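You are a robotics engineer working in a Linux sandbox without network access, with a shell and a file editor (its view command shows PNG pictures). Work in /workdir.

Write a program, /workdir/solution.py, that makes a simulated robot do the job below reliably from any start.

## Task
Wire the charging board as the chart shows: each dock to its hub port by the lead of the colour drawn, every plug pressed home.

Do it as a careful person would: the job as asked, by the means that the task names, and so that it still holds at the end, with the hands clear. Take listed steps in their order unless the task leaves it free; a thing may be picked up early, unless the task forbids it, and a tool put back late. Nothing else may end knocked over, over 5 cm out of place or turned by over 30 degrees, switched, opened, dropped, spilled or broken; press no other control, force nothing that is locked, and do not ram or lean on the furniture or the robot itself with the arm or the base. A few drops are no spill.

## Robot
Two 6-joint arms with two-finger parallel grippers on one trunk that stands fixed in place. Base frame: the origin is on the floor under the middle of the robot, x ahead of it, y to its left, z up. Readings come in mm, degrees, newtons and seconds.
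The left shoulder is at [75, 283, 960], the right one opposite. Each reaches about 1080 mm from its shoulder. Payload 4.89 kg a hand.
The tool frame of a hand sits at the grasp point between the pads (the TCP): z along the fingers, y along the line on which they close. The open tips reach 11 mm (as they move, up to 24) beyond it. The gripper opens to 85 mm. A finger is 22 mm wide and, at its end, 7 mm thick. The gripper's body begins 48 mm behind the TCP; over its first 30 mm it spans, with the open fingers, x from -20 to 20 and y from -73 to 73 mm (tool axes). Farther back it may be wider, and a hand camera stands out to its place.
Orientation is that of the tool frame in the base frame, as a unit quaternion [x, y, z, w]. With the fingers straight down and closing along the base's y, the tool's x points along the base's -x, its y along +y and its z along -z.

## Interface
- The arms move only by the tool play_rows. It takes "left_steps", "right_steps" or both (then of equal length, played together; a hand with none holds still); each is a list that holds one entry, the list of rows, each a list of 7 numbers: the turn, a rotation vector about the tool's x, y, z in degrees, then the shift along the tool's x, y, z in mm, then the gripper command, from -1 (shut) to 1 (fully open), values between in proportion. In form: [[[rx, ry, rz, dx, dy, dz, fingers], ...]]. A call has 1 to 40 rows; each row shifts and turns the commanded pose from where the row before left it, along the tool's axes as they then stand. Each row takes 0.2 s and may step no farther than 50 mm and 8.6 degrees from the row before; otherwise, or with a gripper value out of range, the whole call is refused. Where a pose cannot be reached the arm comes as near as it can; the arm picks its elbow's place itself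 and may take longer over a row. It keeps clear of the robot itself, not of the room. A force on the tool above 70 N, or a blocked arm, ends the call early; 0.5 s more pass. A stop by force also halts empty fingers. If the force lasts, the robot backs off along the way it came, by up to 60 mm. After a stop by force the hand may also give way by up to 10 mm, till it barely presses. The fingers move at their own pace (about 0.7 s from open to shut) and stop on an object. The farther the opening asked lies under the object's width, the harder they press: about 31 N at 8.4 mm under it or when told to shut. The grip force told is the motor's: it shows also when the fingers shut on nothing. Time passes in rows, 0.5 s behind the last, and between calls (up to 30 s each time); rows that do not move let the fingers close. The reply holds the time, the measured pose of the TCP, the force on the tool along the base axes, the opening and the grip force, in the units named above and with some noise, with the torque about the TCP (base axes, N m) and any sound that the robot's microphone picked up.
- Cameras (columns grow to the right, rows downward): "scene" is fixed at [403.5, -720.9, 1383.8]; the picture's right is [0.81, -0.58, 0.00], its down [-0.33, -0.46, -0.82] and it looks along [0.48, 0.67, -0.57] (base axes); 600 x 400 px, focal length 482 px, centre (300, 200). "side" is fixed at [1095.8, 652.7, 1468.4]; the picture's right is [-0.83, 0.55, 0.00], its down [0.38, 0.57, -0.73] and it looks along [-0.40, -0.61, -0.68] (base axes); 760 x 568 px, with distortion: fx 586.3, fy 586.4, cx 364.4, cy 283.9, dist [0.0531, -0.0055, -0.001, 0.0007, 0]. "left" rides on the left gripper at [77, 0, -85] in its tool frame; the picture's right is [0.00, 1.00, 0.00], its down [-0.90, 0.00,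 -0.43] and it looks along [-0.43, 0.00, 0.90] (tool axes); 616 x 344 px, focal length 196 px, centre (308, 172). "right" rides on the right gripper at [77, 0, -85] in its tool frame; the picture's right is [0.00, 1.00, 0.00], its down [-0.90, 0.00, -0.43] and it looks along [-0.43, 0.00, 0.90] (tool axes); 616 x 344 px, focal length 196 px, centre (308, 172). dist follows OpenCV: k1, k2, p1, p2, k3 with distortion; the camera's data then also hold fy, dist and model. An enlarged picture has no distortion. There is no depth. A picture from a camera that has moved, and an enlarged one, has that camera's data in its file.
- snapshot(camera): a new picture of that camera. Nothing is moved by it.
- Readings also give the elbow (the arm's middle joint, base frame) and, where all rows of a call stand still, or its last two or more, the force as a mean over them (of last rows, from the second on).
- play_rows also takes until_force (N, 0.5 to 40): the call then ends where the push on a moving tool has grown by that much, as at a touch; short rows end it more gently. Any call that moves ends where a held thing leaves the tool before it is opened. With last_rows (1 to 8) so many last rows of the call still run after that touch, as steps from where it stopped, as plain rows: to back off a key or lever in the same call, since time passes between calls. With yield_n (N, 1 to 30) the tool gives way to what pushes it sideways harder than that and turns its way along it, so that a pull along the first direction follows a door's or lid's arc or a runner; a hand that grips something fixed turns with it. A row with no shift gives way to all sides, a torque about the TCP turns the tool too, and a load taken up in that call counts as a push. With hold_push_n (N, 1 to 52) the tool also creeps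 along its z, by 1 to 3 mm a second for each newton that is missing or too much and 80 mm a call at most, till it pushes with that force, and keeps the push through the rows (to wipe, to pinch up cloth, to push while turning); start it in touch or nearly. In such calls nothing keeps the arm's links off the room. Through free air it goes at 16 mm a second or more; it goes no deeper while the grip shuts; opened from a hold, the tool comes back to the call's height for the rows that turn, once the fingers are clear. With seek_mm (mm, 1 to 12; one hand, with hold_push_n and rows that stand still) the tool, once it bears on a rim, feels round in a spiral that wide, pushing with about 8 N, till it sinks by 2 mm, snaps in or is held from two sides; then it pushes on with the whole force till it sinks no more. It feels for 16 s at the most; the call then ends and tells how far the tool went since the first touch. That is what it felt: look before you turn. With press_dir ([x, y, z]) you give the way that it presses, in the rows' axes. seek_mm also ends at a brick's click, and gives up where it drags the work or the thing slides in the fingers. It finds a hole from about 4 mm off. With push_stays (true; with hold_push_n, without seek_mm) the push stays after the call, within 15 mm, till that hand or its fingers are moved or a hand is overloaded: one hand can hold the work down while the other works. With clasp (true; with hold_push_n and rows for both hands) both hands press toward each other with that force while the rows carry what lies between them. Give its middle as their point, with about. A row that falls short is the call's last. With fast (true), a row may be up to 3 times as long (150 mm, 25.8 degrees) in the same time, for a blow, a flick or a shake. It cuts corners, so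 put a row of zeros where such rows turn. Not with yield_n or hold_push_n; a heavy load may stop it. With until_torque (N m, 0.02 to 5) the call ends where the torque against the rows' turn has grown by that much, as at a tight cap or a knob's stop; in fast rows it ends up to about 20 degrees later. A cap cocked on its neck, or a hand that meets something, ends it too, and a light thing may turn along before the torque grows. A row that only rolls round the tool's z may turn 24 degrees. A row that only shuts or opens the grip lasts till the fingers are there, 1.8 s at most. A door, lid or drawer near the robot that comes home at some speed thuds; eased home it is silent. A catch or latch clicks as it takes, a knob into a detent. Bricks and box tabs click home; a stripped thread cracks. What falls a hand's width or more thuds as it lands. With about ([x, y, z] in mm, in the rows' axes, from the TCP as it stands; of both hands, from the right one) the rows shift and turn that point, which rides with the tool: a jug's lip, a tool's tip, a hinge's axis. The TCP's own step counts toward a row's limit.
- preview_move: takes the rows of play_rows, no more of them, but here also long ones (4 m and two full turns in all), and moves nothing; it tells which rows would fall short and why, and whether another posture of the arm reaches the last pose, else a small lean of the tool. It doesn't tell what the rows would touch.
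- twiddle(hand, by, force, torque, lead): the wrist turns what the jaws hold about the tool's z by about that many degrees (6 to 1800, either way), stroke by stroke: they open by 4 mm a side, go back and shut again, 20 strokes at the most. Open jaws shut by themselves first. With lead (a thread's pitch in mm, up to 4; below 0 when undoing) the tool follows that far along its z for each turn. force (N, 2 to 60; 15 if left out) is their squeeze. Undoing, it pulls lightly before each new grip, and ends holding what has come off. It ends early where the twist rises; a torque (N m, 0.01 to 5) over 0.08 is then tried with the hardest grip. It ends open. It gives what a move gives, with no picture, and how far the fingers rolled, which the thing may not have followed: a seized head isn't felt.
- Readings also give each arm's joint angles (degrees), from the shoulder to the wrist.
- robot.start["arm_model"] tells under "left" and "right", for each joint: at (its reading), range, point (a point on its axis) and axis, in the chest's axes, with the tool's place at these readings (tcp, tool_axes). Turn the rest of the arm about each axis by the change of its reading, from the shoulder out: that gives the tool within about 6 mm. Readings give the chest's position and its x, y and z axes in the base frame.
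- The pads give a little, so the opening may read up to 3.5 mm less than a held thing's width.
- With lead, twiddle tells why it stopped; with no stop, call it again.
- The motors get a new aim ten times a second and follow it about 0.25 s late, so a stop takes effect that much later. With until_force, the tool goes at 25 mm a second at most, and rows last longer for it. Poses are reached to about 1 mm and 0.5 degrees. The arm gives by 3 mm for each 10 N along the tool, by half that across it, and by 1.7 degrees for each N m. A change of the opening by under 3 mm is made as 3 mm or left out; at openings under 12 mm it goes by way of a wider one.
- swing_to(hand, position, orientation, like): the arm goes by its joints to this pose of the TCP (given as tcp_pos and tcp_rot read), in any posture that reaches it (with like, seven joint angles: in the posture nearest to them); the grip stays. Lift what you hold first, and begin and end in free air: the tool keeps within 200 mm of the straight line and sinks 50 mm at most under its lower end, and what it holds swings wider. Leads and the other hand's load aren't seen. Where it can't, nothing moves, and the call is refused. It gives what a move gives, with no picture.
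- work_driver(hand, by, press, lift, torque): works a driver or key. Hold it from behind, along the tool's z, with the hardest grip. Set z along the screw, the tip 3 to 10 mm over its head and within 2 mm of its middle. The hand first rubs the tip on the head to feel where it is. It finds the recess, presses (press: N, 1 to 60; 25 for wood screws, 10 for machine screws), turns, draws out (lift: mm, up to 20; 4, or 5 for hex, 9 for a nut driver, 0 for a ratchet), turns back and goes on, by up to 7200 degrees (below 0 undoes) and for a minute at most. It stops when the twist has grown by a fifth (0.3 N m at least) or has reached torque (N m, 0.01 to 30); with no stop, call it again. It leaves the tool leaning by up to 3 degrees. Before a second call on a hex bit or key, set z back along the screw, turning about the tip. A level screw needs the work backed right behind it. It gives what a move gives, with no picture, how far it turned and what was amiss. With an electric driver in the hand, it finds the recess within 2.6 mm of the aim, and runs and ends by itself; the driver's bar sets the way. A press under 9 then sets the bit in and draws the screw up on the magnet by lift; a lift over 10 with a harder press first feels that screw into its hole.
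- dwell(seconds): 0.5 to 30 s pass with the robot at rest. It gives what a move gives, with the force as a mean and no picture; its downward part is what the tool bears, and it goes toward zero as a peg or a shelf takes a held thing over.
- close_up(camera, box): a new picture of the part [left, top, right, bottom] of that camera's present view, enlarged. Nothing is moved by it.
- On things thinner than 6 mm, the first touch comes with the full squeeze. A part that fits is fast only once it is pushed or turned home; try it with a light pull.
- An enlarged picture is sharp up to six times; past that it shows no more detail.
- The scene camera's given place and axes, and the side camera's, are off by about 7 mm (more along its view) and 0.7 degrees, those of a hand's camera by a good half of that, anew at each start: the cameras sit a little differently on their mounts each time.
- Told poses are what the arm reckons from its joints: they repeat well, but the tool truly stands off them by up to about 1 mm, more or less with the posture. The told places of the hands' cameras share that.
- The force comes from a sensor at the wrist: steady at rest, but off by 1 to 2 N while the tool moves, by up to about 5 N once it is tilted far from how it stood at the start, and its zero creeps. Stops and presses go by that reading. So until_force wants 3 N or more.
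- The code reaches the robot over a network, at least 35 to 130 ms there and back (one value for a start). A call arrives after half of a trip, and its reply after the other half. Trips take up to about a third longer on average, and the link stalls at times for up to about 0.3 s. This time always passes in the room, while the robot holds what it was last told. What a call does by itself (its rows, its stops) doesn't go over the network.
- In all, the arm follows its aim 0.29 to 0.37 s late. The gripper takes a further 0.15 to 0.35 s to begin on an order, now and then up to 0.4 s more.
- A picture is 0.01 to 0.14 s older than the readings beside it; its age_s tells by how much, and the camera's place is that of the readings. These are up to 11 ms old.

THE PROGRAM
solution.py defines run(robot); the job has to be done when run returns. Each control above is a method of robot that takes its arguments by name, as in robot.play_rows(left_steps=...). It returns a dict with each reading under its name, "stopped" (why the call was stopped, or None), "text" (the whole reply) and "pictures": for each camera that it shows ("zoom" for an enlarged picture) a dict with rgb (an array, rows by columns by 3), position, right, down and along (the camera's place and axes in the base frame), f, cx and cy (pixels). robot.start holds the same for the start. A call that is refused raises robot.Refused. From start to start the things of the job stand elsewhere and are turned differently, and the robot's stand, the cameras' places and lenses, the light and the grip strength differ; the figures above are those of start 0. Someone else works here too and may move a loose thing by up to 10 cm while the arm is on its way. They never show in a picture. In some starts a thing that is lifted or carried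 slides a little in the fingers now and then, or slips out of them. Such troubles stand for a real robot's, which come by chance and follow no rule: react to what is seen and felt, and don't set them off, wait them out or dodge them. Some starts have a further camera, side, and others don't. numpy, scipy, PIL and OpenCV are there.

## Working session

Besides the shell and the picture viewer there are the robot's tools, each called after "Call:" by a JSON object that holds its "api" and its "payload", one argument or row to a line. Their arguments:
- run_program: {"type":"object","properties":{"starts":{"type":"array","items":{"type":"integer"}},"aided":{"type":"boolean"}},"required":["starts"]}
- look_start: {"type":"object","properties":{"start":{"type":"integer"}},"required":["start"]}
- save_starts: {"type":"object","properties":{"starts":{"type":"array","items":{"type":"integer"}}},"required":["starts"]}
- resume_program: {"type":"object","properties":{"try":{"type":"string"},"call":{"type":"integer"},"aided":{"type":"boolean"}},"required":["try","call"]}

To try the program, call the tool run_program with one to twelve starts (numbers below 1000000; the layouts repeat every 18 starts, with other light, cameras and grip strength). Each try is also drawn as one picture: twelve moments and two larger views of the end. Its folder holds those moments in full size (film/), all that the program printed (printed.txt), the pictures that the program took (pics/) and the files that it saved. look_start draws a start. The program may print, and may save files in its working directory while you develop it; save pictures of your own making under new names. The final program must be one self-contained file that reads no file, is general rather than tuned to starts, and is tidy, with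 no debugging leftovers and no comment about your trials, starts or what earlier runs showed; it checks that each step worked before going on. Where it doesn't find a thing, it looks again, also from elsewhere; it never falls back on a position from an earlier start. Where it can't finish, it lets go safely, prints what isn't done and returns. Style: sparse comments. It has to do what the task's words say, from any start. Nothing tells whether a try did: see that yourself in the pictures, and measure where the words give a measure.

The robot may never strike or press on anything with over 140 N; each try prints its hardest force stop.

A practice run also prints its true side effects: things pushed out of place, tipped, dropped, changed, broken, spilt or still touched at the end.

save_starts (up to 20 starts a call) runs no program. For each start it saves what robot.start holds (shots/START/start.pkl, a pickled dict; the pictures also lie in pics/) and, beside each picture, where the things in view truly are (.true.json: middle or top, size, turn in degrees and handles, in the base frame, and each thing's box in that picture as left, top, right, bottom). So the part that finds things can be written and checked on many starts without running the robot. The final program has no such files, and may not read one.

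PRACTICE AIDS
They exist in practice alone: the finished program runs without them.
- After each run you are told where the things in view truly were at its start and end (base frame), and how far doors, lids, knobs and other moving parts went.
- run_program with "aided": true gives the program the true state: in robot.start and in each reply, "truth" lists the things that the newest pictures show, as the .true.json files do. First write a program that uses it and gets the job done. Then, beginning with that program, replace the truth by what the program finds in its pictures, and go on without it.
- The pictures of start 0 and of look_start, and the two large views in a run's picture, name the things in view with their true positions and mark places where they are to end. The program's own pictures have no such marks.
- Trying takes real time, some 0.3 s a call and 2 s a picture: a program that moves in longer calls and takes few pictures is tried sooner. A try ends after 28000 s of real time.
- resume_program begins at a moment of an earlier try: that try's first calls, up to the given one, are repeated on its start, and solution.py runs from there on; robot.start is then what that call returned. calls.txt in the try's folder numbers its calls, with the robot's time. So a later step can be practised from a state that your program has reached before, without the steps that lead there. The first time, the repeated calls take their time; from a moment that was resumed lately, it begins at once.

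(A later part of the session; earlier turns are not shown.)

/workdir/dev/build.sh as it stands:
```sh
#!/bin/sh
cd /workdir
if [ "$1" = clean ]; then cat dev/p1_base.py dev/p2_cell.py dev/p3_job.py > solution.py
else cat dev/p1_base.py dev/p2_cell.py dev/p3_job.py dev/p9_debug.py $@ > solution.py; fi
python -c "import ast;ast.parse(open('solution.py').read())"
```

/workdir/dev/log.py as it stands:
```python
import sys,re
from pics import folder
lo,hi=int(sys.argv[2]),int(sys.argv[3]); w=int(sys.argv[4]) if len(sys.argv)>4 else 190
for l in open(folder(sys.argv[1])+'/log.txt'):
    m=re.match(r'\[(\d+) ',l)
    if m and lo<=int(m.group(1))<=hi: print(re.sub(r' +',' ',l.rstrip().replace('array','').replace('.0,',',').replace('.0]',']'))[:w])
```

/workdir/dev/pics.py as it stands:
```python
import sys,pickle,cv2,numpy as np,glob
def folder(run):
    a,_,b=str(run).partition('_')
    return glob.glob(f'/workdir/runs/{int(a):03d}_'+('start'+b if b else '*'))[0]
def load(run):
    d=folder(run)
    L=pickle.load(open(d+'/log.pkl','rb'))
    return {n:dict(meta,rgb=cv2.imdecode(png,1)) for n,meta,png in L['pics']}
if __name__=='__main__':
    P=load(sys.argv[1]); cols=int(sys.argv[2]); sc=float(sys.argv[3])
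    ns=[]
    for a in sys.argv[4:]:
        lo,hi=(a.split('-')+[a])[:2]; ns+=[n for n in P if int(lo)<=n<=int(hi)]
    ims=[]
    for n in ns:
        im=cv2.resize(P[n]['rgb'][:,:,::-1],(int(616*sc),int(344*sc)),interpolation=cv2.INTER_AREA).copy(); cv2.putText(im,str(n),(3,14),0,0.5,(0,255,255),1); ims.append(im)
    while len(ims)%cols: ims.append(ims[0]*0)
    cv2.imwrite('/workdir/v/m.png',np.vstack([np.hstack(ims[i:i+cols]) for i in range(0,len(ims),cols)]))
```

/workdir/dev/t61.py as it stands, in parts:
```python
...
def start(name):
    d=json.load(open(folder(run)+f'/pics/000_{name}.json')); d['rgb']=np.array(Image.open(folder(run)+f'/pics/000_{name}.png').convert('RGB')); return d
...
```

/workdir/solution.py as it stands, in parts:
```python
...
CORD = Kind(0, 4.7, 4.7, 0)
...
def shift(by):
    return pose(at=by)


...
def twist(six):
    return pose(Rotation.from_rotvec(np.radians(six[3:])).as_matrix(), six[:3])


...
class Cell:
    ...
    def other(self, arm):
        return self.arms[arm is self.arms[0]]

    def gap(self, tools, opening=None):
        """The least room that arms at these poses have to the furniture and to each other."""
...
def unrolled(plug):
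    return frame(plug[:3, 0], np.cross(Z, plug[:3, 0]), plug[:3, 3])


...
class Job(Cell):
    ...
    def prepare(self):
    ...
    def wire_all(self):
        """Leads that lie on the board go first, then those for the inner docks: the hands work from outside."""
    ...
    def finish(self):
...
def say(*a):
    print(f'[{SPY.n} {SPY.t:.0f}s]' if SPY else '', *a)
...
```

```bash
cd /workdir; sed -n 1,260p dev/p1_base.py
```

```text
"""Wire the charging board as its chart shows.

One hand picks a plug off the table and lets the lead hang, the other takes the
hanging plug, and each hand presses its plug home. Millimetres and degrees.
Board frame: origin in the middle hub port, x toward the docks, z up.
Plug frame: origin in the middle of the body, x toward the tip, y across the width.
"""
import itertools
from collections import namedtuple
from functools import cached_property, lru_cache

import cv2
import numpy as np
from numpy.linalg import inv, norm
from scipy.optimize import least_squares
from scipy.spatial.transform import Rotation

X, Y, Z = np.eye(3)

Kind = namedtuple("Kind", "length width thick metal")
HUB_PLUG = Kind(24, 17, 9, 9)
FLAT_PLUG = Kind(22, 13, 8, 7)
ROUND_PLUG = Kind(24, 11, 10, 9)
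CORD = Kind(0, 4.7, 4.7, 0)
RELIEF = 9
TIP = 24  # how far the nearly shut fingers reach past the tool frame

# hue, hue tolerance, least saturation
COLOURS = {"red": (2, 12, 0.5), "orange": (23, 8, 0.66), "green": (119, 37, 0.43),
           "blue": (220, 16, 0.45), "purple": (289, 43, 0.31)}

PORTS = np.array([[0, 84 - 42 * i, 0] for i in range(5)], float)
DOCKS = np.array([[101, 160 - 80 * i, 0] for i in range(5)], float)
TABLE = -44.4
# table, board, hub, its lugs, docks, their fittings, chart ledge, chart:
# x from, x to, half width, top, slope of the near face
BLOCKS = np.array([[-900, 900, 2000, TABLE, 0], [-43, 205, 210, -32, 0], [-33, 26, 110, 0, 0],
                   [-11, 11, 129, -25, 0], [72, 189, 192, 0, 0], [128, 189, 192, 15, 0],
                   [290, 500, 124, -25, 0], [301, 500, 212, 225, 0.57]], float)
LEVELS = BLOCKS[:3, 3]

JOINT_RANGE = np.array([[-168, 168], [-93, 110], [8, 157], [-60, 255], [16, 145], [-172, 172]])


class Setback(Exception):
    """A step did not work out; the job goes on from what is then seen and felt."""


class NoWay(Setback):
    """No free path was found; nothing has moved."""


# ---------------------------------------------------------------- geometry

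def unit(v):
    return np.asarray(v, float) / norm(v)


def pose(rot=None, at=(0, 0, 0)):
    out = np.eye(4)
    if rot is not None:
        out[:3, :3] = rot
    out[:3, 3] = at
    return out


def shift(by):
    return pose(at=by)


def turn(axis, degrees):
    return pose(Rotation.from_rotvec(np.radians(degrees) * np.asarray(axis)).as_matrix())


def frame(x, y, at=(0, 0, 0)):
    x = unit(x)
    y = unit(y - x * np.dot(x, y))
    return pose(np.column_stack([x, y, np.cross(x, y)]), at)


def place(frame_, points):
    return np.asarray(points, float) @ frame_[:3, :3].T + frame_[:3, 3]


def rotvec(a, b):
    return np.degrees(Rotation.from_matrix(a[:3, :3].T @ b[:3, :3]).as_rotvec())


def twist(six):
    return pose(Rotation.from_rotvec(np.radians(six[3:])).as_matrix(), six[:3])


def leaning(yaw, lean, roll=0):
    """Fingers down, then leaning away from the robot, then turned about the vertical."""
    return turn(Z, yaw) @ turn(X, roll) @ turn(Y, 180 - lean)


def angles(tool):
    yaw, roll, pitch = Rotation.from_matrix((tool @ turn(Y, -180))[:3, :3]).as_euler("ZXY", degrees=True)
    return np.array([yaw, -pitch, roll])


def track(stations, counts, ease=1):
    """Poses through the stations, with yaw and lean changing evenly so that the wrist never winds up."""
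    points = [[*station[:3, 3], *angles(station)] for station in stations]
    legs = [np.linspace(a, b, count + 1)[1:] for a, b, count in zip(points, points[1:], counts)]
    rows = np.vstack([*points[:1] * (ease - 1), *legs, *points[-1:] * (ease - 1)])
    rows = [rows[i:i + ease].mean(0) for i in range(len(rows) - ease + 1)]
    return [shift(row[:3]) @ leaning(*row[3:]) for row in rows]


def rows_needed(a, b, step):
    yaw, lean, roll = np.abs(angles(a) - angles(b))
    return int(max(norm(a[:3, 3] - b[:3, 3]) / step, (np.hypot(yaw, lean) + roll) / 8)) + 1


# ---------------------------------------------------------------- pictures

class View:
    def __init__(self, picture, fix=np.eye(4), gains=1):
        self.rgb = picture["rgb"] * np.float32(gains) / np.float32(255)
        self.told = frame(picture["right"], np.asarray(picture["down"]), picture["position"])
        self.pose = self.told @ fix
        self.f = picture["f"]
        self.centre = np.array([picture["cx"], picture["cy"]]) - 0.5
        self.size = np.array(self.rgb.shape[1::-1])

    @property
    def eye(self):
        return self.pose[:3, 3]

    def project(self, points):
        local = (np.asarray(points) - self.eye) @ self.pose[:3, :3]
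        return self.centre + self.f * local[..., :2] / np.maximum(local[..., 2:], 1)

    def sees(self, points, margin=0):
        pixels = self.project(points)
        return np.all((pixels > margin) & (pixels < self.size - margin), axis=-1)

    def ray(self, pixels):
        flat = (np.asarray(pixels, float) - self.centre) / self.f
        return flat @ self.pose[:3, :2].T + self.pose[:3, 2]

    def on_level(self, pixels, z):
        ray = self.ray(pixels)
        return self.eye + ray * (z - self.eye[2]) / np.minimum(ray[..., 2:], -0.05)

    def scale(self, point):
        """Pixels per millimetre at the point."""
        return self.f / max((point - self.eye) @ self.pose[:3, 2], 1)

    @cached_property
    def masks(self):
        h, s, v = cv2.split(cv2.cvtColor(cv2.GaussianBlur(self.rgb, (0, 0), 0.7), cv2.COLOR_RGB2HSV))
        return {colour: ((np.abs((h - hue + 180) % 360 - 180) < tolerance) & (s > least) & (s * v > 0.035)
                         ).astype(np.float32) for colour, (hue, tolerance, least) in COLOURS.items()}

    @cached_property
    def clutter(self):
        return sum(self.masks.values())

    def heights(self, scale):
        """How high the leads stand at each pixel: a cord, or a plug where the colour is thicker."""
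        disc = cv2.getStructuringElement(cv2.MORPH_ELLIPSE, (2 * round(3.5 * scale) + 1,) * 2)
        return np.maximum(CORD.thick * self.clutter, 10 * cv2.morphologyEx(self.clutter, cv2.MORPH_OPEN, disc))

    def flat(self, image, plane, half, grain):
        """The image as it lies in the x-y plane of a frame; rows run along x."""
        return sample(image, self.project(place(plane, grid(half, grain))))


def grid(half, grain):
    xs, ys = (np.arange(-round(h / grain), round(h / grain) + 1) * grain for h in half)
    return np.stack(np.meshgrid(xs, ys, [0.0], indexing="ij"), -1)[:, :, 0]


def sample(image, pixels):
    return cv2.remap(image, pixels.astype(np.float32), None, cv2.INTER_LINEAR)


def box_distance(points, half):
    return (np.abs(points[..., :2]) - half).max(-1)


def port_face(points):
    return np.minimum(box_distance(points, (2.8, 6.3)), -box_distance(points, (11.6, 7.1)))


def match(image, pattern):
    """Normalised correlation; a faint chequer keeps blank areas from matching."""
    chequer = np.indices(image.shape).sum(0) % 2
    return cv2.matchTemplate(image + np.float32(0.02) * chequer.astype(np.float32), pattern, cv2.TM_CCOEFF_NORMED)


def socket_pattern(kind, grain):
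    if kind == HUB_PLUG:
        bright = port_face(grid((14, 10), grain))
    elif kind == FLAT_PLUG:
        bright = box_distance(grid((6, 6.5), grain), (1.9, 4.8))
    else:
        bright = norm(grid((6, 6), grain), axis=-1) - 3.2
    return cv2.GaussianBlur(np.clip(bright / grain + 0.5, 0, 1).astype(np.float32), (0, 0), 0.5 / grain)


def find_socket(view, board, at, kind, reach, grain=0.25):
    """Where the socket near `at` (board frame) appears, and how well it matches."""
    pattern = socket_pattern(kind, grain)
    half = (np.array(pattern.shape) - 1) / 2 * grain + reach
    image = view.flat(view.rgb.mean(2), board @ shift(at), half, grain)
    score = match(image, pattern)
    i, j = np.unravel_index(score.argmax(), score.shape)
    if not (0 < i < len(score) - 1 and 0 < j < len(score) - 1):
        return at, 0.0
    peak = [k + (a - c) / (2 * (a + c - 2 * b) - 1e-9)
            for k, (a, b, c) in ((i, score[i - 1:i + 2, j]), (j, score[i, j - 1:j + 2]))]
    return at + np.append((np.array(peak) - (len(score) - 1) / 2) * grain, 0), score[i, j]


def anchor(view, board, end, reach):
    """Correct the camera's place by where the socket appears; False if that doesn't show."""
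    spot, score = find_socket(view, board, end.socket, end.kind, reach, 0.15)
    if score > 0.8:
        view.pose = shift(board[:3, :3] @ (end.socket - spot)) @ view.pose
    return score > 0.8


def find_hub(view, centre, reach=230):
    """The board's rough pose from the row of hub ports, or None."""
    grain = 1.5
    points = grid((16, 100), grain)
    pattern = sum(np.clip(port_face(points - port) / grain + 0.5, 0, 1) for port in PORTS)
    pattern = cv2.GaussianBlur(pattern.astype(np.float32), (0, 0), 1)
    grey = view.rgb.min(2)
    best, board = 0.6, None
    for dz, yaw in itertools.product(range(-48, 49, 12), range(-21, 22, 3)):
        plane = shift(centre + dz * Z) @ turn(Z, yaw)
        score = match(view.flat(grey, plane, (16 + reach, 100 + reach), grain), pattern)
        if score.max() > best:
            best = score.max()
            peak = np.array(np.unravel_index(score.argmax(), score.shape)) - (np.array(score.shape) - 1) / 2
            board = plane @ shift(np.append(peak * grain, 0))
    return board


def white_balance(view, board):
    """Colour gains that make the faces of the hub ports white."""
    faces = np.vstack([view.flat(view.rgb, board @ shift(port), (12, 7), 1).reshape(-1, 3) for port in PORTS])
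    white = np.median(faces[faces.mean(1) >= np.percentile(faces.mean(1), 75)], axis=0)
    return np.clip(white.mean() / white * [1.015, 1, 0.98], 0.88, 1.12)


def sight_sockets(view, board, reach):
    """(socket index, kind, pixel) of each socket that shows clearly."""
    found = []
    for index, at in enumerate(np.vstack([PORTS, DOCKS])):
        if view.sees(place(board, at), 12):
            kinds = [HUB_PLUG] if index < len(PORTS) else [FLAT_PLUG, ROUND_PLUG]
            (spot, score), kind = max(((find_socket(view, board, at, k, reach), k) for k in kinds),
                                      key=lambda option: option[0][1])
            if score > 0.88:
```

```bash
cd /workdir; grep -l "left the fingers" runs/*/log.txt runs/*/printed.txt 2>/dev/null | tr '\n' ' '; cat > dev/x_drop.py <<'EOF'

# ======================= fault injection (development only)
MAXSET = 24
class Faulty:
    def __init__(s, spy):
        s.spy = spy; s.start = spy.start; s.Refused = spy.Refused; s.job = None; s.drops = 0
        s.rng = np.random.default_rng(int(spy.start['pictures']['left']['rgb'].sum()) % 100000)
    def __getattr__(s, name): return getattr(s.spy, name)
    def play_rows(s, **kw):
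        keys = [k for k in kw if k.endswith('_steps')]
        n = len(kw[keys[0]][0])
        held = [a for a in s.job.arms if a.hold and a.name + '_steps' in kw and a.hold.kind != CORD]
        if held and n > 9:
            u = s.rng.random(); arm = held[s.rng.integers(len(held))]
            if u < 0.065 and s.drops < 2:
                s.drops += 1
                k = int(s.rng.integers(3, n))
                s.spy.play_rows(**{**kw, **{key: [kw[key][0][:k]] for key in keys}})
                s.spy.play_rows(**{arm.name + '_steps': [[[0, 0, 0, 0, 0, 0, 30 / 42.5 - 1]] + [[0, 0, 0, 0, 0, 0, 30 / 42.5 - 1]] * 4]})
                r = s.spy.play_rows(**{arm.name + '_steps': [[[0, 0, 0, 0, 0, 0, -1]]]})
                say('!! setback INJECTED drop', arm.name, arm.hold.lead.colour, 'hub' if arm.hold.end is arm.hold.lead.hub else 'dock', r[arm.name + '_tcp_pos'], r[arm.name + '_opening'], 'other holds', bool(s.job.other(arm).hold), [e.state for e in arm.hold.lead.ends])
                return {**r, 'stopped': 'the held thing left the tool'}
            if u > 0.88:
                d = s.rng.uniform(-1, 1, 3) * [3, 3, 8]
                arm.hold.grip = arm.hold.grip @ twist(np.array([d[0], 0, d[1], 0, d[2], 0]))
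                say('   INJECTED slide', arm.name, d)
        return s.spy.play_rows(**kw)
def _run(spy):
    robot = Faulty(spy)
    job = robot.job = Job(robot)
    plan = job.plan_pick
    def moved(arm, lead):
        pick = plan(arm, lead)
        if pick and robot.rng.random() < 0.15:
            d = np.append(robot.rng.uniform(-1, 1, 2) * robot.rng.choice([8, 25, 60]), 0)
            if job.gap({arm: shift(d + 3 * Z) @ unrolled(pick.plug) @ pick.offset}, pick.opening) > 0.5:
                say('!! setback INJECTED move', d); lead.spot = lead.spot + d
                return pick._replace(plug=shift(d) @ pick.plug)
        return pick
    job.plan_pick = moved
    try:
        job.prepare()
        job.wire_all()
    except Exception as trouble:
        print("giving up:", trouble)
    job.finish()
EOF
dev/build.sh dev/x_drop.py; tail -5 solution.py
```

```text
runs/025_start32/log.txt runs/032_start134/log.txt runs/025_start32/printed.txt runs/032_start134/printed.txt         job.prepare()
        job.wire_all()
    except Exception as trouble:
        print("giving up:", trouble)
    job.finish()
```

Call:
{"api": "run_program", "payload": {
  "starts": [378,379,380,381,382,383,384,385,388,390]
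}}

```text
start 378: the program ran to its end; ended at 1379 s after 606 calls; force stops 0; side effects: none; picture: runs/048_start378/film.png
truly, at the start (base frame, mm): red lead middle [642.0, -300.0, 742.0]; red plug middle [667.0, -205.0, 744.0], turned -27.0 degrees; red plug middle [704.0, -225.0, 744.0], turned -27.0 degrees; green lead middle [716.0, 262.0, 742.0]; green plug middle [666.0, 178.0, 744.0], turned 162.0 degrees; green plug middle [706.0, 165.0, 745.0], turned 162.0 degrees; blue lead middle [949.0, -366.0, 742.0]; blue plug middle [918.0, -273.0, 744.0], turned 6.0 degrees; blue plug middle [960.0, -270.0, 744.0], turned 6.0 degrees; orange lead middle [941.0, 329.0, 742.0]; orange plug middle [948.0, 231.0, 744.0], turned -163.0 degrees; orange plug middle [989.0, 243.0, 745.0], turned -163.0 degrees; purple lead middle [851.0, 318.0, 742.0]; purple plug middle [791.0, 241.0, 744.0], turned 155.0 degrees; purple plug middle [829.0, 224.0, 744.0], turned 155.0 degrees
truly, at the end (base frame, mm): red lead middle [850.0, 56.0, 826.0]; red plug middle [764.0, 32.0, 796.0], turned 89.0 degrees; red plug middle [865.0, 150.0, 796.0], turned -90.0 degrees; green lead middle [821.0, 102.0, 818.0]; green plug middle [764.0, 74.0, 796.0], turned -90.0 degrees; green plug middle [865.0, 70.0, 796.0], turned -179.0 degrees; blue lead middle [832.0, -82.0, 825.0]; blue plug middle [764.0, -94.0, 796.0], turned -89.0 degrees; blue plug middle [865.0, -10.0, 796.0], turned 90.0 degrees; orange lead middle [835.0, -13.0, 825.0]; orange plug middle [764.0, -10.0, 796.0], turned 90.0 degrees; orange plug middle [865.0, -89.0, 796.0], turned 0.0 degrees; purple lead middle [806.0, -100.0, 835.0]; purple plug middle [764.0, -52.0, 796.0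], turned 90.0 degrees; purple plug middle [865.0, -170.0, 796.0], turned 90.0 degrees
[143 349s] !! setback INJECTED drop left green hub [859.9, 198.2, 1138.5] 0.0 other holds False ['loose', 'loose']
[143 349s] !! setback a plug has left the fingers
[160 391s]    ~ heard: thud, thud
[161 392s] !! setback INJECTED drop left green dock [704.3, 49.7, 1294.4] 0.0 other holds False ['loose', 'loose']
[161 392s] !! setback a plug has left the fingers
[164 398s] == stir  green
[172 410s] !! setback the fingers have missed the green cord
[186 436s] == stir  green
[192 450s] == lay_down left green
[206 488s]    ~ left hand out of reach, approached as far as the arm can: row 4 (row 4: joint 6 at its end (1 is at the shoulder);
[212 506s] !! setback no free way for the arms
[213 508s] !! setback no free way for the arms
[213 508s] !! setback no free way for the arms
[214 510s] !! setback no free way for the arms
[214 510s] !! setback no free way for the arms
[215 513s] !! setback no free way for the arms
[215 513s] == lay_down left green
[215 513s] !! setback no free way for the arms
[218 538s]    STOP stopped in row 32 (left hand): the arm was blocked (hand on something outside); the commanded pose is now the m
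[219 540s]    ~ heard: thud
[228 554s] !! setback INJECTED move [ 16.66 -23.34   0.  ]
[230 562s] !! setback the red plug is not where it was
[282 680s] !! setback INJECTED move [-7.31 -1.49  0.  ]
[331 806s] == stir  green
[340 821s] !! setback INJECTED move [0.   9.84 0.  ]
[346 831s] !! setback the fingers have met something
[357 845s] !! setback the fingers have met something
[359 848s] == stir  green
[365 856s] == lay_down left green
[395 928s] == let_hang right green
[408 955s] == let_hang right green
[418 976s] !! setback the green plug is not where it was
[418 976s] == lay_down left green
[436 1013s] !! setback the green plug is not where it was
[438 1019s] == stir  green
[447 1032s] !! setback INJECTED move [-57.95 -12.82   0.  ]
[449 1036s] !! setback the green plug is not where it was
[473 1086s] == let_hang left green
[473 1086s] !! setback no free way for the arms
[473 1086s] == let_hang right green
[475 1090s] == lay_down left green
[482 1107s] == stir  green
[488 1117s] == lay_down left green
[518 1185s] == let_hang right green
[520 1188s] !! setback no free way for the arms
[534 1220s] !! setback the fingers have closed to 0.0 mm, not on the green plug
[542 1241s] !! setback the green plug is not where it was
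[542 1241s] == lay_down left green
[578 1337s] == regrip left green
all leads are home
[606 1379s] END pics 192 cpu 98

start 379: the program ran to its end; ended at 898 s after 387 calls; force stops 0; side effects: none; picture: runs/048_start379/film.png
truly, at the start (base frame, mm): red lead middle [560.0, -244.0, 742.0]; red plug middle [540.0, -149.0, 744.0], turned -1.0 degrees; red plug middle [582.0, -150.0, 744.0], turned -1.0 degrees; green lead middle [533.0, 316.0, 743.0]; green plug middle [568.0, 225.0, 744.0], turned -144.0 degrees; green plug middle [602.0, 250.0, 745.0], turned -144.0 degrees; blue lead middle [795.0, -277.0, 742.0]; blue plug middle [810.0, -181.0, 744.0], turned -22.0 degrees; blue plug middle [849.0, -197.0, 744.0], turned -22.0 degrees; orange lead middle [828.0, 443.0, 742.0]; orange plug middle [804.0, 348.0, 744.0], turned 178.0 degrees; orange plug middle [846.0, 347.0, 745.0], turned 178.0 degrees; purple lead middle [578.0, 400.0, 742.0]; purple plug middle [555.0, 305.0, 744.0], turned 179.0 degrees; purple plug middle [597.0, 305.0, 744.0], turned 179.0 degrees
truly, at the end (base frame, mm): red lead middle [706.0, 177.0, 845.0]; red plug middle [664.0, 132.0, 796.0], turned 90.0 degrees; red plug middle [765.0, 250.0, 796.0], turned 90.0 degrees; green lead middle [715.0, 129.0, 825.0]; green plug middle [664.0, 174.0, 796.0], turned 90.0 degrees; green plug middle [765.0, 170.0, 796.0], turned 90.0 degrees; blue lead middle [743.0, 4.0, 819.0]; blue plug middle [664.0, 6.0, 796.0], turned 90.0 degrees; blue plug middle [765.0, 90.0, 796.0], turned -90.0 degrees; orange lead middle [735.0, 86.0, 820.0]; orange plug middle [664.0, 90.0, 796.0], turned 91.0 degrees; orange plug middle [765.0, 9.0, 796.0], turned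 0.0 degrees; purple lead middle [714.0, 4.0, 817.0]; purple plug middle [664.0, 48.0, 796.0], turned 90.0 degrees; purple plug middle [765.0, -70.0, 796.0], turned 90.0 degrees
[136 317s]    ~ heard: thud
[137 318s] !! setback INJECTED drop left green dock [688.0, 27.0, 1292.3] 0.0 other holds False ['loose', 'loose']
[137 318s] !! setback a plug has left the fingers
[149 344s]    ~ right hand out of reach, approached as far as the arm can: row 26 (row 26: joint 6 at its end (1 is at the shoulde
[149 344s] !! setback a plug has left the fingers
[152 349s] == stir  green
[168 381s] == stir  green
[176 401s] !! setback the fingers have missed the green cord
[187 422s] == stir  green
[193 440s] == lay_down right green
[201 463s] == stir  green
[207 474s] == lay_down right green
[228 531s]    ~ heard: thud, thud
[229 533s] !! setback INJECTED drop right green hub [710.7, -308.1, 1259.3] 0.0 other holds False ['loose', 'loose']
[229 533s] !! setback a plug has left the fingers
[241 552s] !! setback INJECTED move [7.26 4.04 0.  ]
all leads are home
[387 898s] END pics 124 cpu 57

start 380: the program ran to its end; ended at 1191 s after 469 calls; force stops 0; side effects: none; picture: runs/048_start380/film.png
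truly, at the start (base frame, mm): red lead middle [628.0, -293.0, 742.0]; red plug middle [625.0, -196.0, 744.0], turned -11.0 degrees; red plug middle [666.0, -204.0, 744.0], turned -11.0 degrees; green lead middle [643.0, 378.0, 742.0]; green plug middle [590.0, 296.0, 744.0], turned 159.0 degrees; green plug middle [629.0, 281.0, 745.0], turned 159.0 degrees; blue lead middle [911.0, -311.0, 742.0]; blue plug middle [891.0, -216.0, 744.0], turned -1.0 degrees; blue plug middle [933.0, -217.0, 744.0], turned -1.0 degrees; orange lead middle [864.0, 371.0, 742.0]; orange plug middle [851.0, 274.0, 744.0], turned -175.0 degrees; orange plug middle [893.0, 277.0, 745.0], turned -175.0 degrees; purple lead middle [730.0, 372.0, 742.0]; purple plug middle [674.0, 292.0, 744.0], turned 158.0 degrees; purple plug middle [713.0, 277.0, 744.0], turned 157.0 degrees
truly, at the end (base frame, mm): red lead middle [749.0, 131.0, 826.0]; red plug middle [714.0, 82.0, 796.0], turned 90.0 degrees; red plug middle [815.0, 200.0, 796.0], turned 91.0 degrees; green lead middle [764.0, 131.0, 880.0]; green plug middle [714.0, 124.0, 796.0], turned -90.0 degrees; green plug middle [815.0, 120.0, 796.0], turned 0.0 degrees; blue lead middle [784.0, -10.0, 856.0]; blue plug middle [714.0, -44.0, 796.0], turned -90.0 degrees; blue plug middle [815.0, 40.0, 796.0], turned 91.0 degrees; orange lead middle [752.0, -18.0, 843.0]; orange plug middle [713.0, 40.0, 796.0], turned 90.0 degrees; orange plug middle [815.0, -41.0, 796.0], turned 0.0 degrees; purple lead middle [751.0, -49.0, 844.0]; purple plug middle [714.0, -2.0, 796.0], turned 90.0 degrees; purple plug middle [815.0, -120.0, 796.0], turned 89.0 degrees
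[27 61s] !! setback INJECTED move [-13.41  -8.53   0.  ]
[29 68s] !! setback the blue plug is not where it was
[94 204s] !! setback the blue plug needs a new grip
[94 204s] == unplug  blue
[100 214s]    ~ heard: pop
[101 214s] == let_hang left blue
[105 243s] !! setback INJECTED drop left blue hub [667.5, 18.5, 1027.9] 0.0 other holds True ['loose', 'loose']
[105 243s] !! setback a plug has left the fingers
[116 265s] == let_hang right blue
[131 316s] == let_hang left blue
[229 583s] !! setback the orange plug needs a new grip
[229 583s] == let_hang right orange
[248 659s] !! setback INJECTED drop left orange hub [664.5, 38.8, 1025.0] 0.0 other holds True ['loose', 'loose']
[248 659s] !! setback a plug has left the fingers
[394 1041s] == regrip left red
all leads are home
[469 1191s] END pics 144 cpu 57

start 381: the program ran to its end; ended at 882 s after 364 calls; force stops 0; side effects: none; picture: runs/048_start381/film.png
truly, at the start (base frame, mm): red lead middle [601.0, -283.0, 742.0]; red plug middle [602.0, -186.0, 744.0], turned -13.0 degrees; red plug middle [643.0, -196.0, 744.0], turned -13.0 degrees; green lead middle [596.0, 408.0, 742.0]; green plug middle [635.0, 318.0, 744.0], turned -144.0 degrees; green plug middle [669.0, 342.0, 745.0], turned -144.0 degrees; blue lead middle [690.0, -281.0, 742.0]; blue plug middle [728.0, -191.0, 744.0], turned -36.0 degrees; blue plug middle [762.0, -216.0, 744.0], turned -36.0 degrees; orange lead middle [988.0, 393.0, 742.0]; orange plug middle [917.0, 326.0, 744.0], turned 145.0 degrees; orange plug middle [951.0, 302.0, 745.0], turned 145.0 degrees; purple lead middle [775.0, 376.0, 742.0]; purple plug middle [800.0, 281.0, 744.0], turned -153.0 degrees; purple plug middle [837.0, 301.0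, 744.0], turned -153.0 degrees
truly, at the end (base frame, mm): red lead middle [753.0, 126.0, 837.0]; red plug middle [714.0, 82.0, 796.0], turned 91.0 degrees; red plug middle [815.0, 200.0, 796.0], turned 90.0 degrees; green lead middle [775.0, 73.0, 833.0]; green plug middle [714.0, 124.0, 796.0], turned -90.0 degrees; green plug middle [815.0, 120.0, 796.0], turned 0.0 degrees; blue lead middle [798.0, -43.0, 821.0]; blue plug middle [714.0, -44.0, 796.0], turned 90.0 degrees; blue plug middle [815.0, 40.0, 796.0], turned -90.0 degrees; orange lead middle [739.0, -34.0, 841.0]; orange plug middle [714.0, 40.0, 796.0], turned 90.0 degrees; orange plug middle [815.0, -40.0, 796.0], turned 0.0 degrees; purple lead middle [748.0, -57.0, 830.0]; purple plug middle [714.0, -2.0, 796.0], turned 90.0 degrees; purple plug middle [815.0, -121.0, 797.0], turned 90.0 degrees
[95 219s] == let_hang left orange
[159 385s] == let_hang right green
[250 590s] !! setback the red plug needs a new grip
[250 590s] == let_hang left red
[320 816s] == regrip right purple
[346 854s] == press_again  purple
all leads are home
[364 881s] END pics 116 cpu 50

start 382: the program ran to its end; ended at 810 s after 332 calls; force stops 0; side effects: none; picture: runs/048_start382/film.png
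truly, at the start (base frame, mm): red lead middle [587.0, -376.0, 742.0]; red plug middle [549.0, -287.0, 744.0], turned 10.0 degrees; red plug middle [590.0, -279.0, 744.0], turned 10.0 degrees; green lead middle [547.0, 373.0, 742.0]; green plug middle [573.0, 278.0, 744.0], turned -153.0 degrees; green plug middle [610.0, 297.0, 745.0], turned -153.0 degrees; blue lead middle [752.0, -374.0, 742.0]; blue plug middle [706.0, -288.0, 744.0], turned 15.0 degrees; blue plug middle [747.0, -277.0, 744.0], turned 15.0 degrees; orange lead middle [912.0, 315.0, 742.0]; orange plug middle [910.0, 217.0, 744.0], turned -169.0 degrees; orange plug middle [952.0, 225.0, 745.0], turned -169.0 degrees; purple lead middle [778.0, 326.0, 742.0]; purple plug middle [764.0, 230.0, 744.0], turned -176.0 degrees; purple plug middle [806.0, 233.0, 744.0], turned -176.0 degrees
truly, at the end (base frame, mm): red lead middle [696.0, 100.0, 867.0]; red plug middle [664.0, 32.0, 796.0], turned 90.0 degrees; red plug middle [765.0, 150.0, 796.0], turned 90.0 degrees; green lead middle [714.0, 92.0, 874.0]; green plug middle [665.0, 74.0, 796.0], turned -90.0 degrees; green plug middle [765.0, 70.0, 796.0], turned 0.0 degrees; blue lead middle [748.0, -94.0, 833.0]; blue plug middle [664.0, -94.0, 796.0], turned 90.0 degrees; blue plug middle [765.0, -10.0, 796.0], turned -91.0 degrees; orange lead middle [736.0, -13.0, 821.0]; orange plug middle [664.0, -10.0, 796.0], turned 90.0 degrees; orange plug middle [765.0, -89.0, 796.0], turned 1.0 degrees; purple lead middle [707.0, -99.0, 834.0]; purple plug middle [664.0, -52.0, 796.0], turned 91.0 degrees; purple plug middle [765.0, -170.0, 796.0], turned 90.0 degrees
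[27 59s] !! setback INJECTED move [-9.19  4.86  0.  ]
[148 367s]    ~ heard: thud
[149 368s] !! setback INJECTED drop right green hub [575.9, 104.4, 924.9] 0.0 other holds True ['loose', 'loose']
[149 368s] !! setback a plug has left the fingers
[215 544s]    ~ heard: thud
[216 545s] !! setback INJECTED drop right red hub [576.5, 183.7, 944.7] 0.0 other holds True ['loose', 'loose']
[216 545s] !! setback a plug has left the fingers
[227 574s] == let_hang right red
[240 598s] == let_hang right red
all leads are home
[332 810s] END pics 105 cpu 45

start 383: the program ran to its end; ended at 746 s after 316 calls; force stops 0; side effects: none; picture: runs/048_start383/film.png
truly, at the start (base frame, mm): red lead middle [568.0, -448.0, 742.0]; red plug middle [586.0, -352.0, 744.0], turned -24.0 degrees; red plug middle [625.0, -370.0, 744.0], turned -24.0 degrees; green lead middle [585.0, 331.0, 742.0]; green plug middle [562.0, 236.0, 744.0], turned 178.0 degrees; green plug middle [604.0, 234.0, 745.0], turned 178.0 degrees; blue lead middle [756.0, -416.0, 742.0]; blue plug middle [711.0, -330.0, 744.0], turned 15.0 degrees; blue plug middle [752.0, -319.0, 744.0], turned 15.0 degrees; orange lead middle [903.0, 261.0, 742.0]; orange plug middle [837.0, 189.0, 744.0], turned 150.0 degrees; orange plug middle [873.0, 168.0, 745.0], turned 149.0 degrees; purple lead middle [769.0, 267.0, 742.0]; purple plug middle [733.0, 177.0, 744.0], turned 170.0 degrees; purple plug middle [774.0, 170.0, 744.0], turned 170.0 degrees
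truly, at the end (base frame, mm): red lead middle [701.0, 31.0, 827.0]; red plug middle [664.0, -18.0, 796.0], turned 90.0 degrees; red plug middle [765.0, 100.0, 797.0], turned 89.0 degrees; green lead middle [717.0, 42.0, 875.0]; green plug middle [665.0, 24.0, 796.0], turned -90.0 degrees; green plug middle [765.0, 20.0, 796.0], turned 0.0 degrees; blue lead middle [731.0, -133.0, 828.0]; blue plug middle [664.0, -144.0, 796.0], turned -90.0 degrees; blue plug middle [765.0, -60.0, 796.0], turned 90.0 degrees; orange lead middle [736.0, -65.0, 834.0]; orange plug middle [664.0, -60.0, 796.0], turned 90.0 degrees; orange plug middle [765.0, -141.0, 796.0], turned 0.0 degrees; purple lead middle [696.0, -175.0, 863.0]; purple plug middle [663.0, -102.0, 796.0], turned 90.0 degrees; purple plug middle [765.0, -220.0, 796.0], turned 91.0 degrees
[36 77s] !! setback INJECTED drop right blue hub [721.0, -362.5, 827.8] 0.0 other holds False ['loose', 'loose']
[36 77s] !! setback a plug has left the fingers
[77 171s] == regrip left blue
[194 442s] !! setback INJECTED move [ 4.46 19.99  0.  ]
[196 447s] !! setback the red plug is not where it was
[270 619s] == let_hang left purple
all leads are home
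[316 746s] END pics 103 cpu 43

start 384: the program ran to its end; ended at 654 s after 286 calls; force stops 0; side effects: none; picture: runs/048_start384/film.png
truly, at the start (base frame, mm): red lead middle [659.0, -455.0, 742.0]; red plug middle [650.0, -357.0, 744.0], turned -8.0 degrees; red plug middle [692.0, -363.0, 744.0], turned -8.0 degrees; green lead middle [584.0, 321.0, 742.0]; green plug middle [594.0, 223.0, 744.0], turned -162.0 degrees; green plug middle [634.0, 236.0, 745.0], turned -162.0 degrees; blue lead middle [786.0, -430.0, 742.0]; blue plug middle [781.0, -333.0, 744.0], turned -10.0 degrees; blue plug middle [822.0, -340.0, 744.0], turned -10.0 degrees; orange lead middle [955.0, 265.0, 742.0]; orange plug middle [897.0, 187.0, 744.0], turned 156.0 degrees; orange plug middle [935.0, 169.0, 745.0], turned 156.0 degrees; purple lead middle [831.0, 267.0, 742.0]; purple plug middle [808.0, 172.0, 744.0], turned 179.0 degrees; purple plug middle [850.0, 171.0, 744.0], turned 179.0 degrees
truly, at the end (base frame, mm): red lead middle [750.0, 31.0, 826.0]; red plug middle [714.0, -18.0, 796.0], turned 90.0 degrees; red plug middle [815.0, 100.0, 796.0], turned 90.0 degrees; green lead middle [766.0, 31.0, 880.0]; green plug middle [715.0, 24.0, 796.0], turned -89.0 degrees; green plug middle [815.0, 20.0, 796.0], turned 0.0 degrees; blue lead middle [798.0, -144.0, 833.0]; blue plug middle [714.0, -144.0, 796.0], turned 90.0 degrees; blue plug middle [815.0, -60.0, 796.0], turned -90.0 degrees; orange lead middle [786.0, -64.0, 822.0]; orange plug middle [714.0, -60.0, 796.0], turned 90.0 degrees; orange plug middle [815.0, -140.0, 796.0], turned 0.0 degrees; purple lead middle [757.0, -149.0, 833.0]; purple plug middle [714.0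, -102.0, 796.0], turned 90.0 degrees; purple plug middle [815.0, -220.0, 796.0], turned 90.0 degrees
all leads are home
[286 654s] END pics 93 cpu 41

start 385: the program ran to its end; ended at 869 s after 396 calls; force stops 0; side effects: none; picture: runs/048_start385/film.png
truly, at the start (base frame, mm): red lead middle [581.0, -422.0, 742.0]; red plug middle [598.0, -326.0, 744.0], turned -23.0 degrees; red plug middle [637.0, -342.0, 744.0], turned -23.0 degrees; green lead middle [542.0, 251.0, 742.0]; green plug middle [554.0, 154.0, 744.0], turned -161.0 degrees; green plug middle [593.0, 167.0, 745.0], turned -161.0 degrees; blue lead middle [911.0, -392.0, 742.0]; blue plug middle [846.0, -320.0, 744.0], turned 29.0 degrees; blue plug middle [883.0, -299.0, 744.0], turned 29.0 degrees; orange lead middle [854.0, 270.0, 742.0]; orange plug middle [841.0, 173.0, 744.0], turned -176.0 degrees; orange plug middle [883.0, 176.0, 745.0], turned -176.0 degrees; purple lead middle [665.0, 272.0, 742.0]; purple plug middle [678.0, 176.0, 744.0], turned -160.0 degrees; purple plug middle [717.0, 191.0, 744.0], turned -160.0 degrees
truly, at the end (base frame, mm): red lead middle [700.0, 32.0, 827.0]; red plug middle [664.0, -18.0, 796.0], turned 90.0 degrees; red plug middle [765.0, 100.0, 796.0], turned 90.0 degrees; green lead middle [715.0, 36.0, 878.0]; green plug middle [664.0, 24.0, 796.0], turned -90.0 degrees; green plug middle [765.0, 20.0, 796.0], turned 0.0 degrees; blue lead middle [752.0, -100.0, 856.0]; blue plug middle [664.0, -144.0, 796.0], turned -90.0 degrees; blue plug middle [765.0, -60.0, 796.0], turned 90.0 degrees; orange lead middle [730.0, -75.0, 842.0]; orange plug middle [664.0, -60.0, 796.0], turned 90.0 degrees; orange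 plug middle [765.0, -140.0, 796.0], turned 0.0 degrees; purple lead middle [705.0, -149.0, 834.0]; purple plug middle [664.0, -102.0, 796.0], turned 90.0 degrees; purple plug middle [765.0, -220.0, 796.0], turned 90.0 degrees
[48 109s]    ~ heard: thud
[49 111s] !! setback INJECTED drop right blue dock [670.8, 32.7, 1299.9] 0.0 other holds True ['loose', 'loose']
[49 111s] !! setback a plug has left the fingers
[49 111s] !! setback no free way for the arms
[66 149s] !! setback the loose blue plug is not in sight
[81 175s] !! setback the loose blue plug is not in sight
[96 198s] !! setback the loose blue plug is not in sight
[96 198s] == lay_down left blue
[115 233s] == stir  blue
[117 237s] !! setback no way to take the blue lead
[120 240s] == stir  blue
[135 263s] == stir  blue
[141 274s] == lay_down left blue
all leads are home
[396 869s] END pics 135 cpu 53

start 388: the program ran to its end; ended at 1182 s after 507 calls; force stops 0; side effects: none; picture: runs/048_start388/film.png
truly, at the start (base frame, mm): red lead middle [483.0, -349.0, 742.0]; red plug middle [509.0, -255.0, 744.0], turned -28.0 degrees; red plug middle [546.0, -275.0, 744.0], turned -28.0 degrees; green lead middle [545.0, 370.0, 742.0]; green plug middle [493.0, 287.0, 744.0], turned 160.0 degrees; green plug middle [532.0, 273.0, 745.0], turned 160.0 degrees; blue lead middle [662.0, -381.0, 742.0]; blue plug middle [690.0, -287.0, 744.0], turned -30.0 degrees; blue plug middle [726.0, -308.0, 744.0], turned -30.0 degrees; orange lead middle [778.0, 319.0, 742.0]; orange plug middle [763.0, 222.0, 744.0], turned -177.0 degrees; orange plug middle [805.0, 224.0, 745.0], turned -177.0 degrees; purple lead middle [644.0, 333.0, 742.0]; purple plug middle [612.0, 241.0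, 744.0], turned 174.0 degrees; purple plug middle [654.0, 236.0, 744.0], turned 174.0 degrees
truly, at the end (base frame, mm): red lead middle [633.0, 111.0, 805.0]; red plug middle [614.0, 32.0, 796.0], turned 91.0 degrees; red plug middle [715.0, 150.0, 796.0], turned 90.0 degrees; green lead middle [661.0, 43.0, 869.0]; green plug middle [614.0, 74.0, 796.0], turned -89.0 degrees; green plug middle [715.0, 70.0, 796.0], turned 0.0 degrees; blue lead middle [666.0, -55.0, 812.0]; blue plug middle [613.0, -94.0, 797.0], turned 90.0 degrees; blue plug middle [715.0, -10.0, 796.0], turned -90.0 degrees; orange lead middle [648.0, -87.0, 802.0]; orange plug middle [614.0, -10.0, 796.0], turned 89.0 degrees; orange plug middle [715.0, -91.0, 796.0], turned 1.0 degrees; purple lead middle [667.0, -103.0, 807.0]; purple plug middle [614.0, -52.0, 796.0], turned 90.0 degrees; purple plug middle [715.0, -170.0, 796.0], turned 90.0 degrees
[27 59s] !! setback INJECTED move [-31.87   3.45   0.  ]
[29 65s] !! setback the blue plug is not where it was
[106 236s] !! setback INJECTED drop left orange hub [626.5, 32.2, 1169.3] 0.0 other holds True ['loose', 'loose']
[106 236s] !! setback a plug has left the fingers
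[166 371s] == let_hang right green
[220 509s]    ~ heard: thud
[221 511s] !! setback INJECTED drop right red hub [638.2, 23.9, 1306.9] 0.0 other holds False ['loose', 'loose']
[221 511s] !! setback a plug has left the fingers
[233 534s] == stir  red
[241 552s] !! setback the fingers have missed the red cord
[243 557s] == stir  red
[249 572s] == lay_down right red
[250 579s]    ~ heard: pop, pop
[262 601s] !! setback the red plug is not where it was
[269 614s] !! setback the red plug is not where it was
[271 620s] == stir  red
[299 680s] == let_hang right red
[359 822s] == stir  blue
[384 879s] !! setback the blue plug is not where it was
[395 903s] == let_hang right blue
all leads are home
[507 1182s] END pics 165 cpu 63

start 390: the program ran to its end; ended at 781 s after 349 calls; force stops 0; side effects: none; picture: runs/048_start390/film.png
truly, at the start (base frame, mm): red lead middle [487.0, -443.0, 742.0]; red plug middle [515.0, -350.0, 744.0], turned -29.0 degrees; red plug middle [552.0, -370.0, 744.0], turned -29.0 degrees; green lead middle [509.0, 231.0, 742.0]; green plug middle [511.0, 133.0, 744.0], turned -167.0 degrees; green plug middle [552.0, 142.0, 745.0], turned -167.0 degrees; blue lead middle [875.0, -443.0, 742.0]; blue plug middle [803.0, -378.0, 744.0], turned 35.0 degrees; blue plug middle [837.0, -354.0, 744.0], turned 35.0 degrees; orange lead middle [726.0, 285.0, 742.0]; orange plug middle [729.0, 187.0, 744.0], turned -166.0 degrees; orange plug middle [770.0, 198.0, 745.0], turned -166.0 degrees; purple lead middle [650.0, 288.0, 742.0]; purple plug middle [638.0, 192.0, 744.0], turned -175.0 degrees; purple plug middle [680.0, 196.0, 744.0], turned -175.0 degrees
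truly, at the end (base frame, mm): red lead middle [650.0, -21.0, 826.0]; red plug middle [614.0, -68.0, 796.0], turned 90.0 degrees; red plug middle [715.0, 50.0, 796.0], turned 90.0 degrees; green lead middle [666.0, -47.0, 879.0]; green plug middle [614.0, -26.0, 796.0], turned -90.0 degrees; green plug middle [715.0, -30.0, 796.0], turned 0.0 degrees; blue lead middle [697.0, -194.0, 836.0]; blue plug middle [614.0, -194.0, 796.0], turned 90.0 degrees; blue plug middle [715.0, -110.0, 796.0], turned -90.0 degrees; orange lead middle [685.0, -117.0, 821.0]; orange plug middle [614.0, -110.0, 796.0], turned 90.0 degrees; orange plug middle [715.0, -191.0, 796.0], turned 0.0 degrees; purple lead middle [706.0, -187.0, 843.0]; purple plug middle [613.0, -152.0, 796.0], turned -90.0 degrees; purple plug middle [715.0, -270.0, 796.0], turned 91.0 degrees
[27 62s] !! setback INJECTED move [ 18.46 -20.33   0.  ]
[29 68s] !! setback the blue plug is not where it was
[153 366s] == let_hang right green
[243 564s] !! setback INJECTED move [ -4.2  -11.69   0.  ]
[245 569s] !! setback the purple plug is not where it was
[250 574s] !! setback INJECTED move [-11.68 -42.99   0.  ]
[252 578s] !! setback the purple plug is not where it was
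[254 580s] == stir  purple
[263 591s] !! setback INJECTED move [2.29 5.48 0.  ]
[288 653s] !! setback INJECTED drop left purple dock [631.1, 56.2, 1036.1] 0.0 other holds True ['loose', 'loose']
[288 653s] !! setback a plug has left the fingers
all leads are home
[349 781s] END pics 117 cpu 45
```

```bash
cd /workdir; python dev/log.py 48_378 196 222 330 | cut -c1-330; echo -----; python dev/log.py 48_379 140 150 330 | cut -c1-330; echo ----;  python dev/log.py 48_378 464 476 250 | cut -c1-250; echo ----;  python dev/log.py 48_378 516 521 250 | cut -c1-250
```

```text
[197 466s] == pick_up green
[202 471s] find_plugs [(11, ([749.85, 393.49, 744.8 ]), 90, ([ 0. , -0.05]), 0.93, 0.8)] []
[202 471s] pick dock cost 24.8 slant 42 open 22.9 width 11 roll -0.00 tool [179.99 -48.13 0. ]
[204 478s] fit 1 green 11 moved [-0.65 -0.54 -0.01 0.01 0. 0.48] score 0.94 cov 1.00
[206 488s] ~ left hand out of reach, approached as far as the arm can: row 4 (row 4: joint 6 at its end (1 is at the shoulder); short by 1.0 mm and 6.0 degrees)
[207 490s] push 4 True nudge [ 0.32 -3. 0. ] tool [734.1 389.8 764.4] err [ 1.62 -0.01 0. ] F [0.3, -0.5, 1.2]
[208 491s] shut 11.2
[209 491s] fit 1 green 11 moved [ 1.46 1.15 0. -0. -0.01 -0.08] score 0.84 cov 1.00
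[209 491s] left open 11.2 28.3 grip [-3.08 -1.15 25.58] slant 42.1 over -3.7 fit 11
[212 506s] hoisted [ 21.11 402.29 375.61] [ 113.66 -102.89 -0.18]
[212 506s] == take_hanging left green
[212 506s] !! setback no free way for the arms
[213 508s] !! setback no free way for the arms
[213 508s] == take_hanging left green
[213 508s] !! setback no free way for the arms
[214 510s] !! setback no free way for the arms
[214 510s] == take_hanging left green
[214 510s] !! setback no free way for the arms
[215 513s] !! setback no free way for the arms
[215 513s] == lay_down left green
[215 513s] !! setback no free way for the arms
[218 538s] STOP stopped in row 32 (left hand): the arm was blocked (hand on something outside); the commanded pose is now the measured one
[218 538s] push 4 True nudge 0 tool [773.8 419.4 839.4] err [1. 2.8 0. ] F [-1.3, 0.4, 0.3]
[219 540s] ~ heard: thud
-----
[142 329s] find_plugs [(17, ([713.5 , 42.37, 771.83]), 119, ([-0.89, 0.2 ]), 0.87, 0.35), (11, ([715.86, 2.04, 767.16]), 121, ([-0.69, 0.53]), 0.81, 0.6)] []
[142 329s] pick hub cost 8.0 slant 35 open 28.9 width 17 roll -0.00 tool [5.49 7.32 0. ]
[144 332s] fit 1 green 17 moved [-0.2 -0.03 -0. -0.01 0.03 -0.86] score 0.70 cov 1.00
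[146 335s] push 4 False nudge [ 0.71 -0.34 0. ] tool [706. 42.8 793.3] err [-0.38 1.23 -0.42] F [0.2, -0.6, -0.1]
[147 336s] shut 18.8
[148 336s] fit 1 green 17 moved [ 0.08 -0.19 -0. 0. -0.01 -0. ] score 0.65 cov 0.95
[148 336s] right open 18.8 25.6 grip [-4.83 0.19 22.32] slant 34.7 over -1.6 fit 00
[149 344s] ~ right hand out of reach, approached as far as the arm can: row 26 (row 26: joint 6 at its end (1 is at the shoulder); short by 9.0 mm and 6.0 degrees)
[149 344s] !! setback a plug has left the fingers
[149 344s] == pick_up green
----
[467 1079s] find_plugs [(11, ([720.2 , -5.38, 998.75]), -165, ([-0.83, 0.41]), 0.81, 1.0)] []
[467 1079s] options [(159, 10, np.float64(0.37), [23, 19, -14]), (180, 11, np.float64(0.75), [107, 29, 6]), (181, 10, np.float64(0.75), [23, 28, -5])]
[470 1083s] fit 1 green 10 moved [-0.05 1.04 -3.83 0.5 -0.14 -1.19] score 0.94 cov 1.00
[472 1086s] shut 10.1
[473 1086s] fit 1 green 10 moved [ 0. 0.08 -0.03 -0. -0.01 -0.01] score 0.38 cov 0.72
[473 1086s] right open 10.1 29.0 grip [ 3.63 -0.08 18.76] slant 44.2 over -3.1 fit 11
[473 1086s] == let_hang left green
[473 1086s] !! setback no free way for the arms
[473 1086s] == let_hang right green
[475 1090s] == lay_down left green
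----
[517 1185s] shut 10.1
[518 1185s] fit 1 green 10 moved [-0. 0.16 0.02 -0. 0.01 -0.01] score 0.20 cov 0.72
[518 1185s] right open 10.1 28.9 grip [ 3.92 -0. 17.71] slant 35.1 over -2.8 fit 00
[518 1185s] == let_hang right green
[520 1188s] == take_hanging left green
[520 1188s] !! setback no free way for the arms
```

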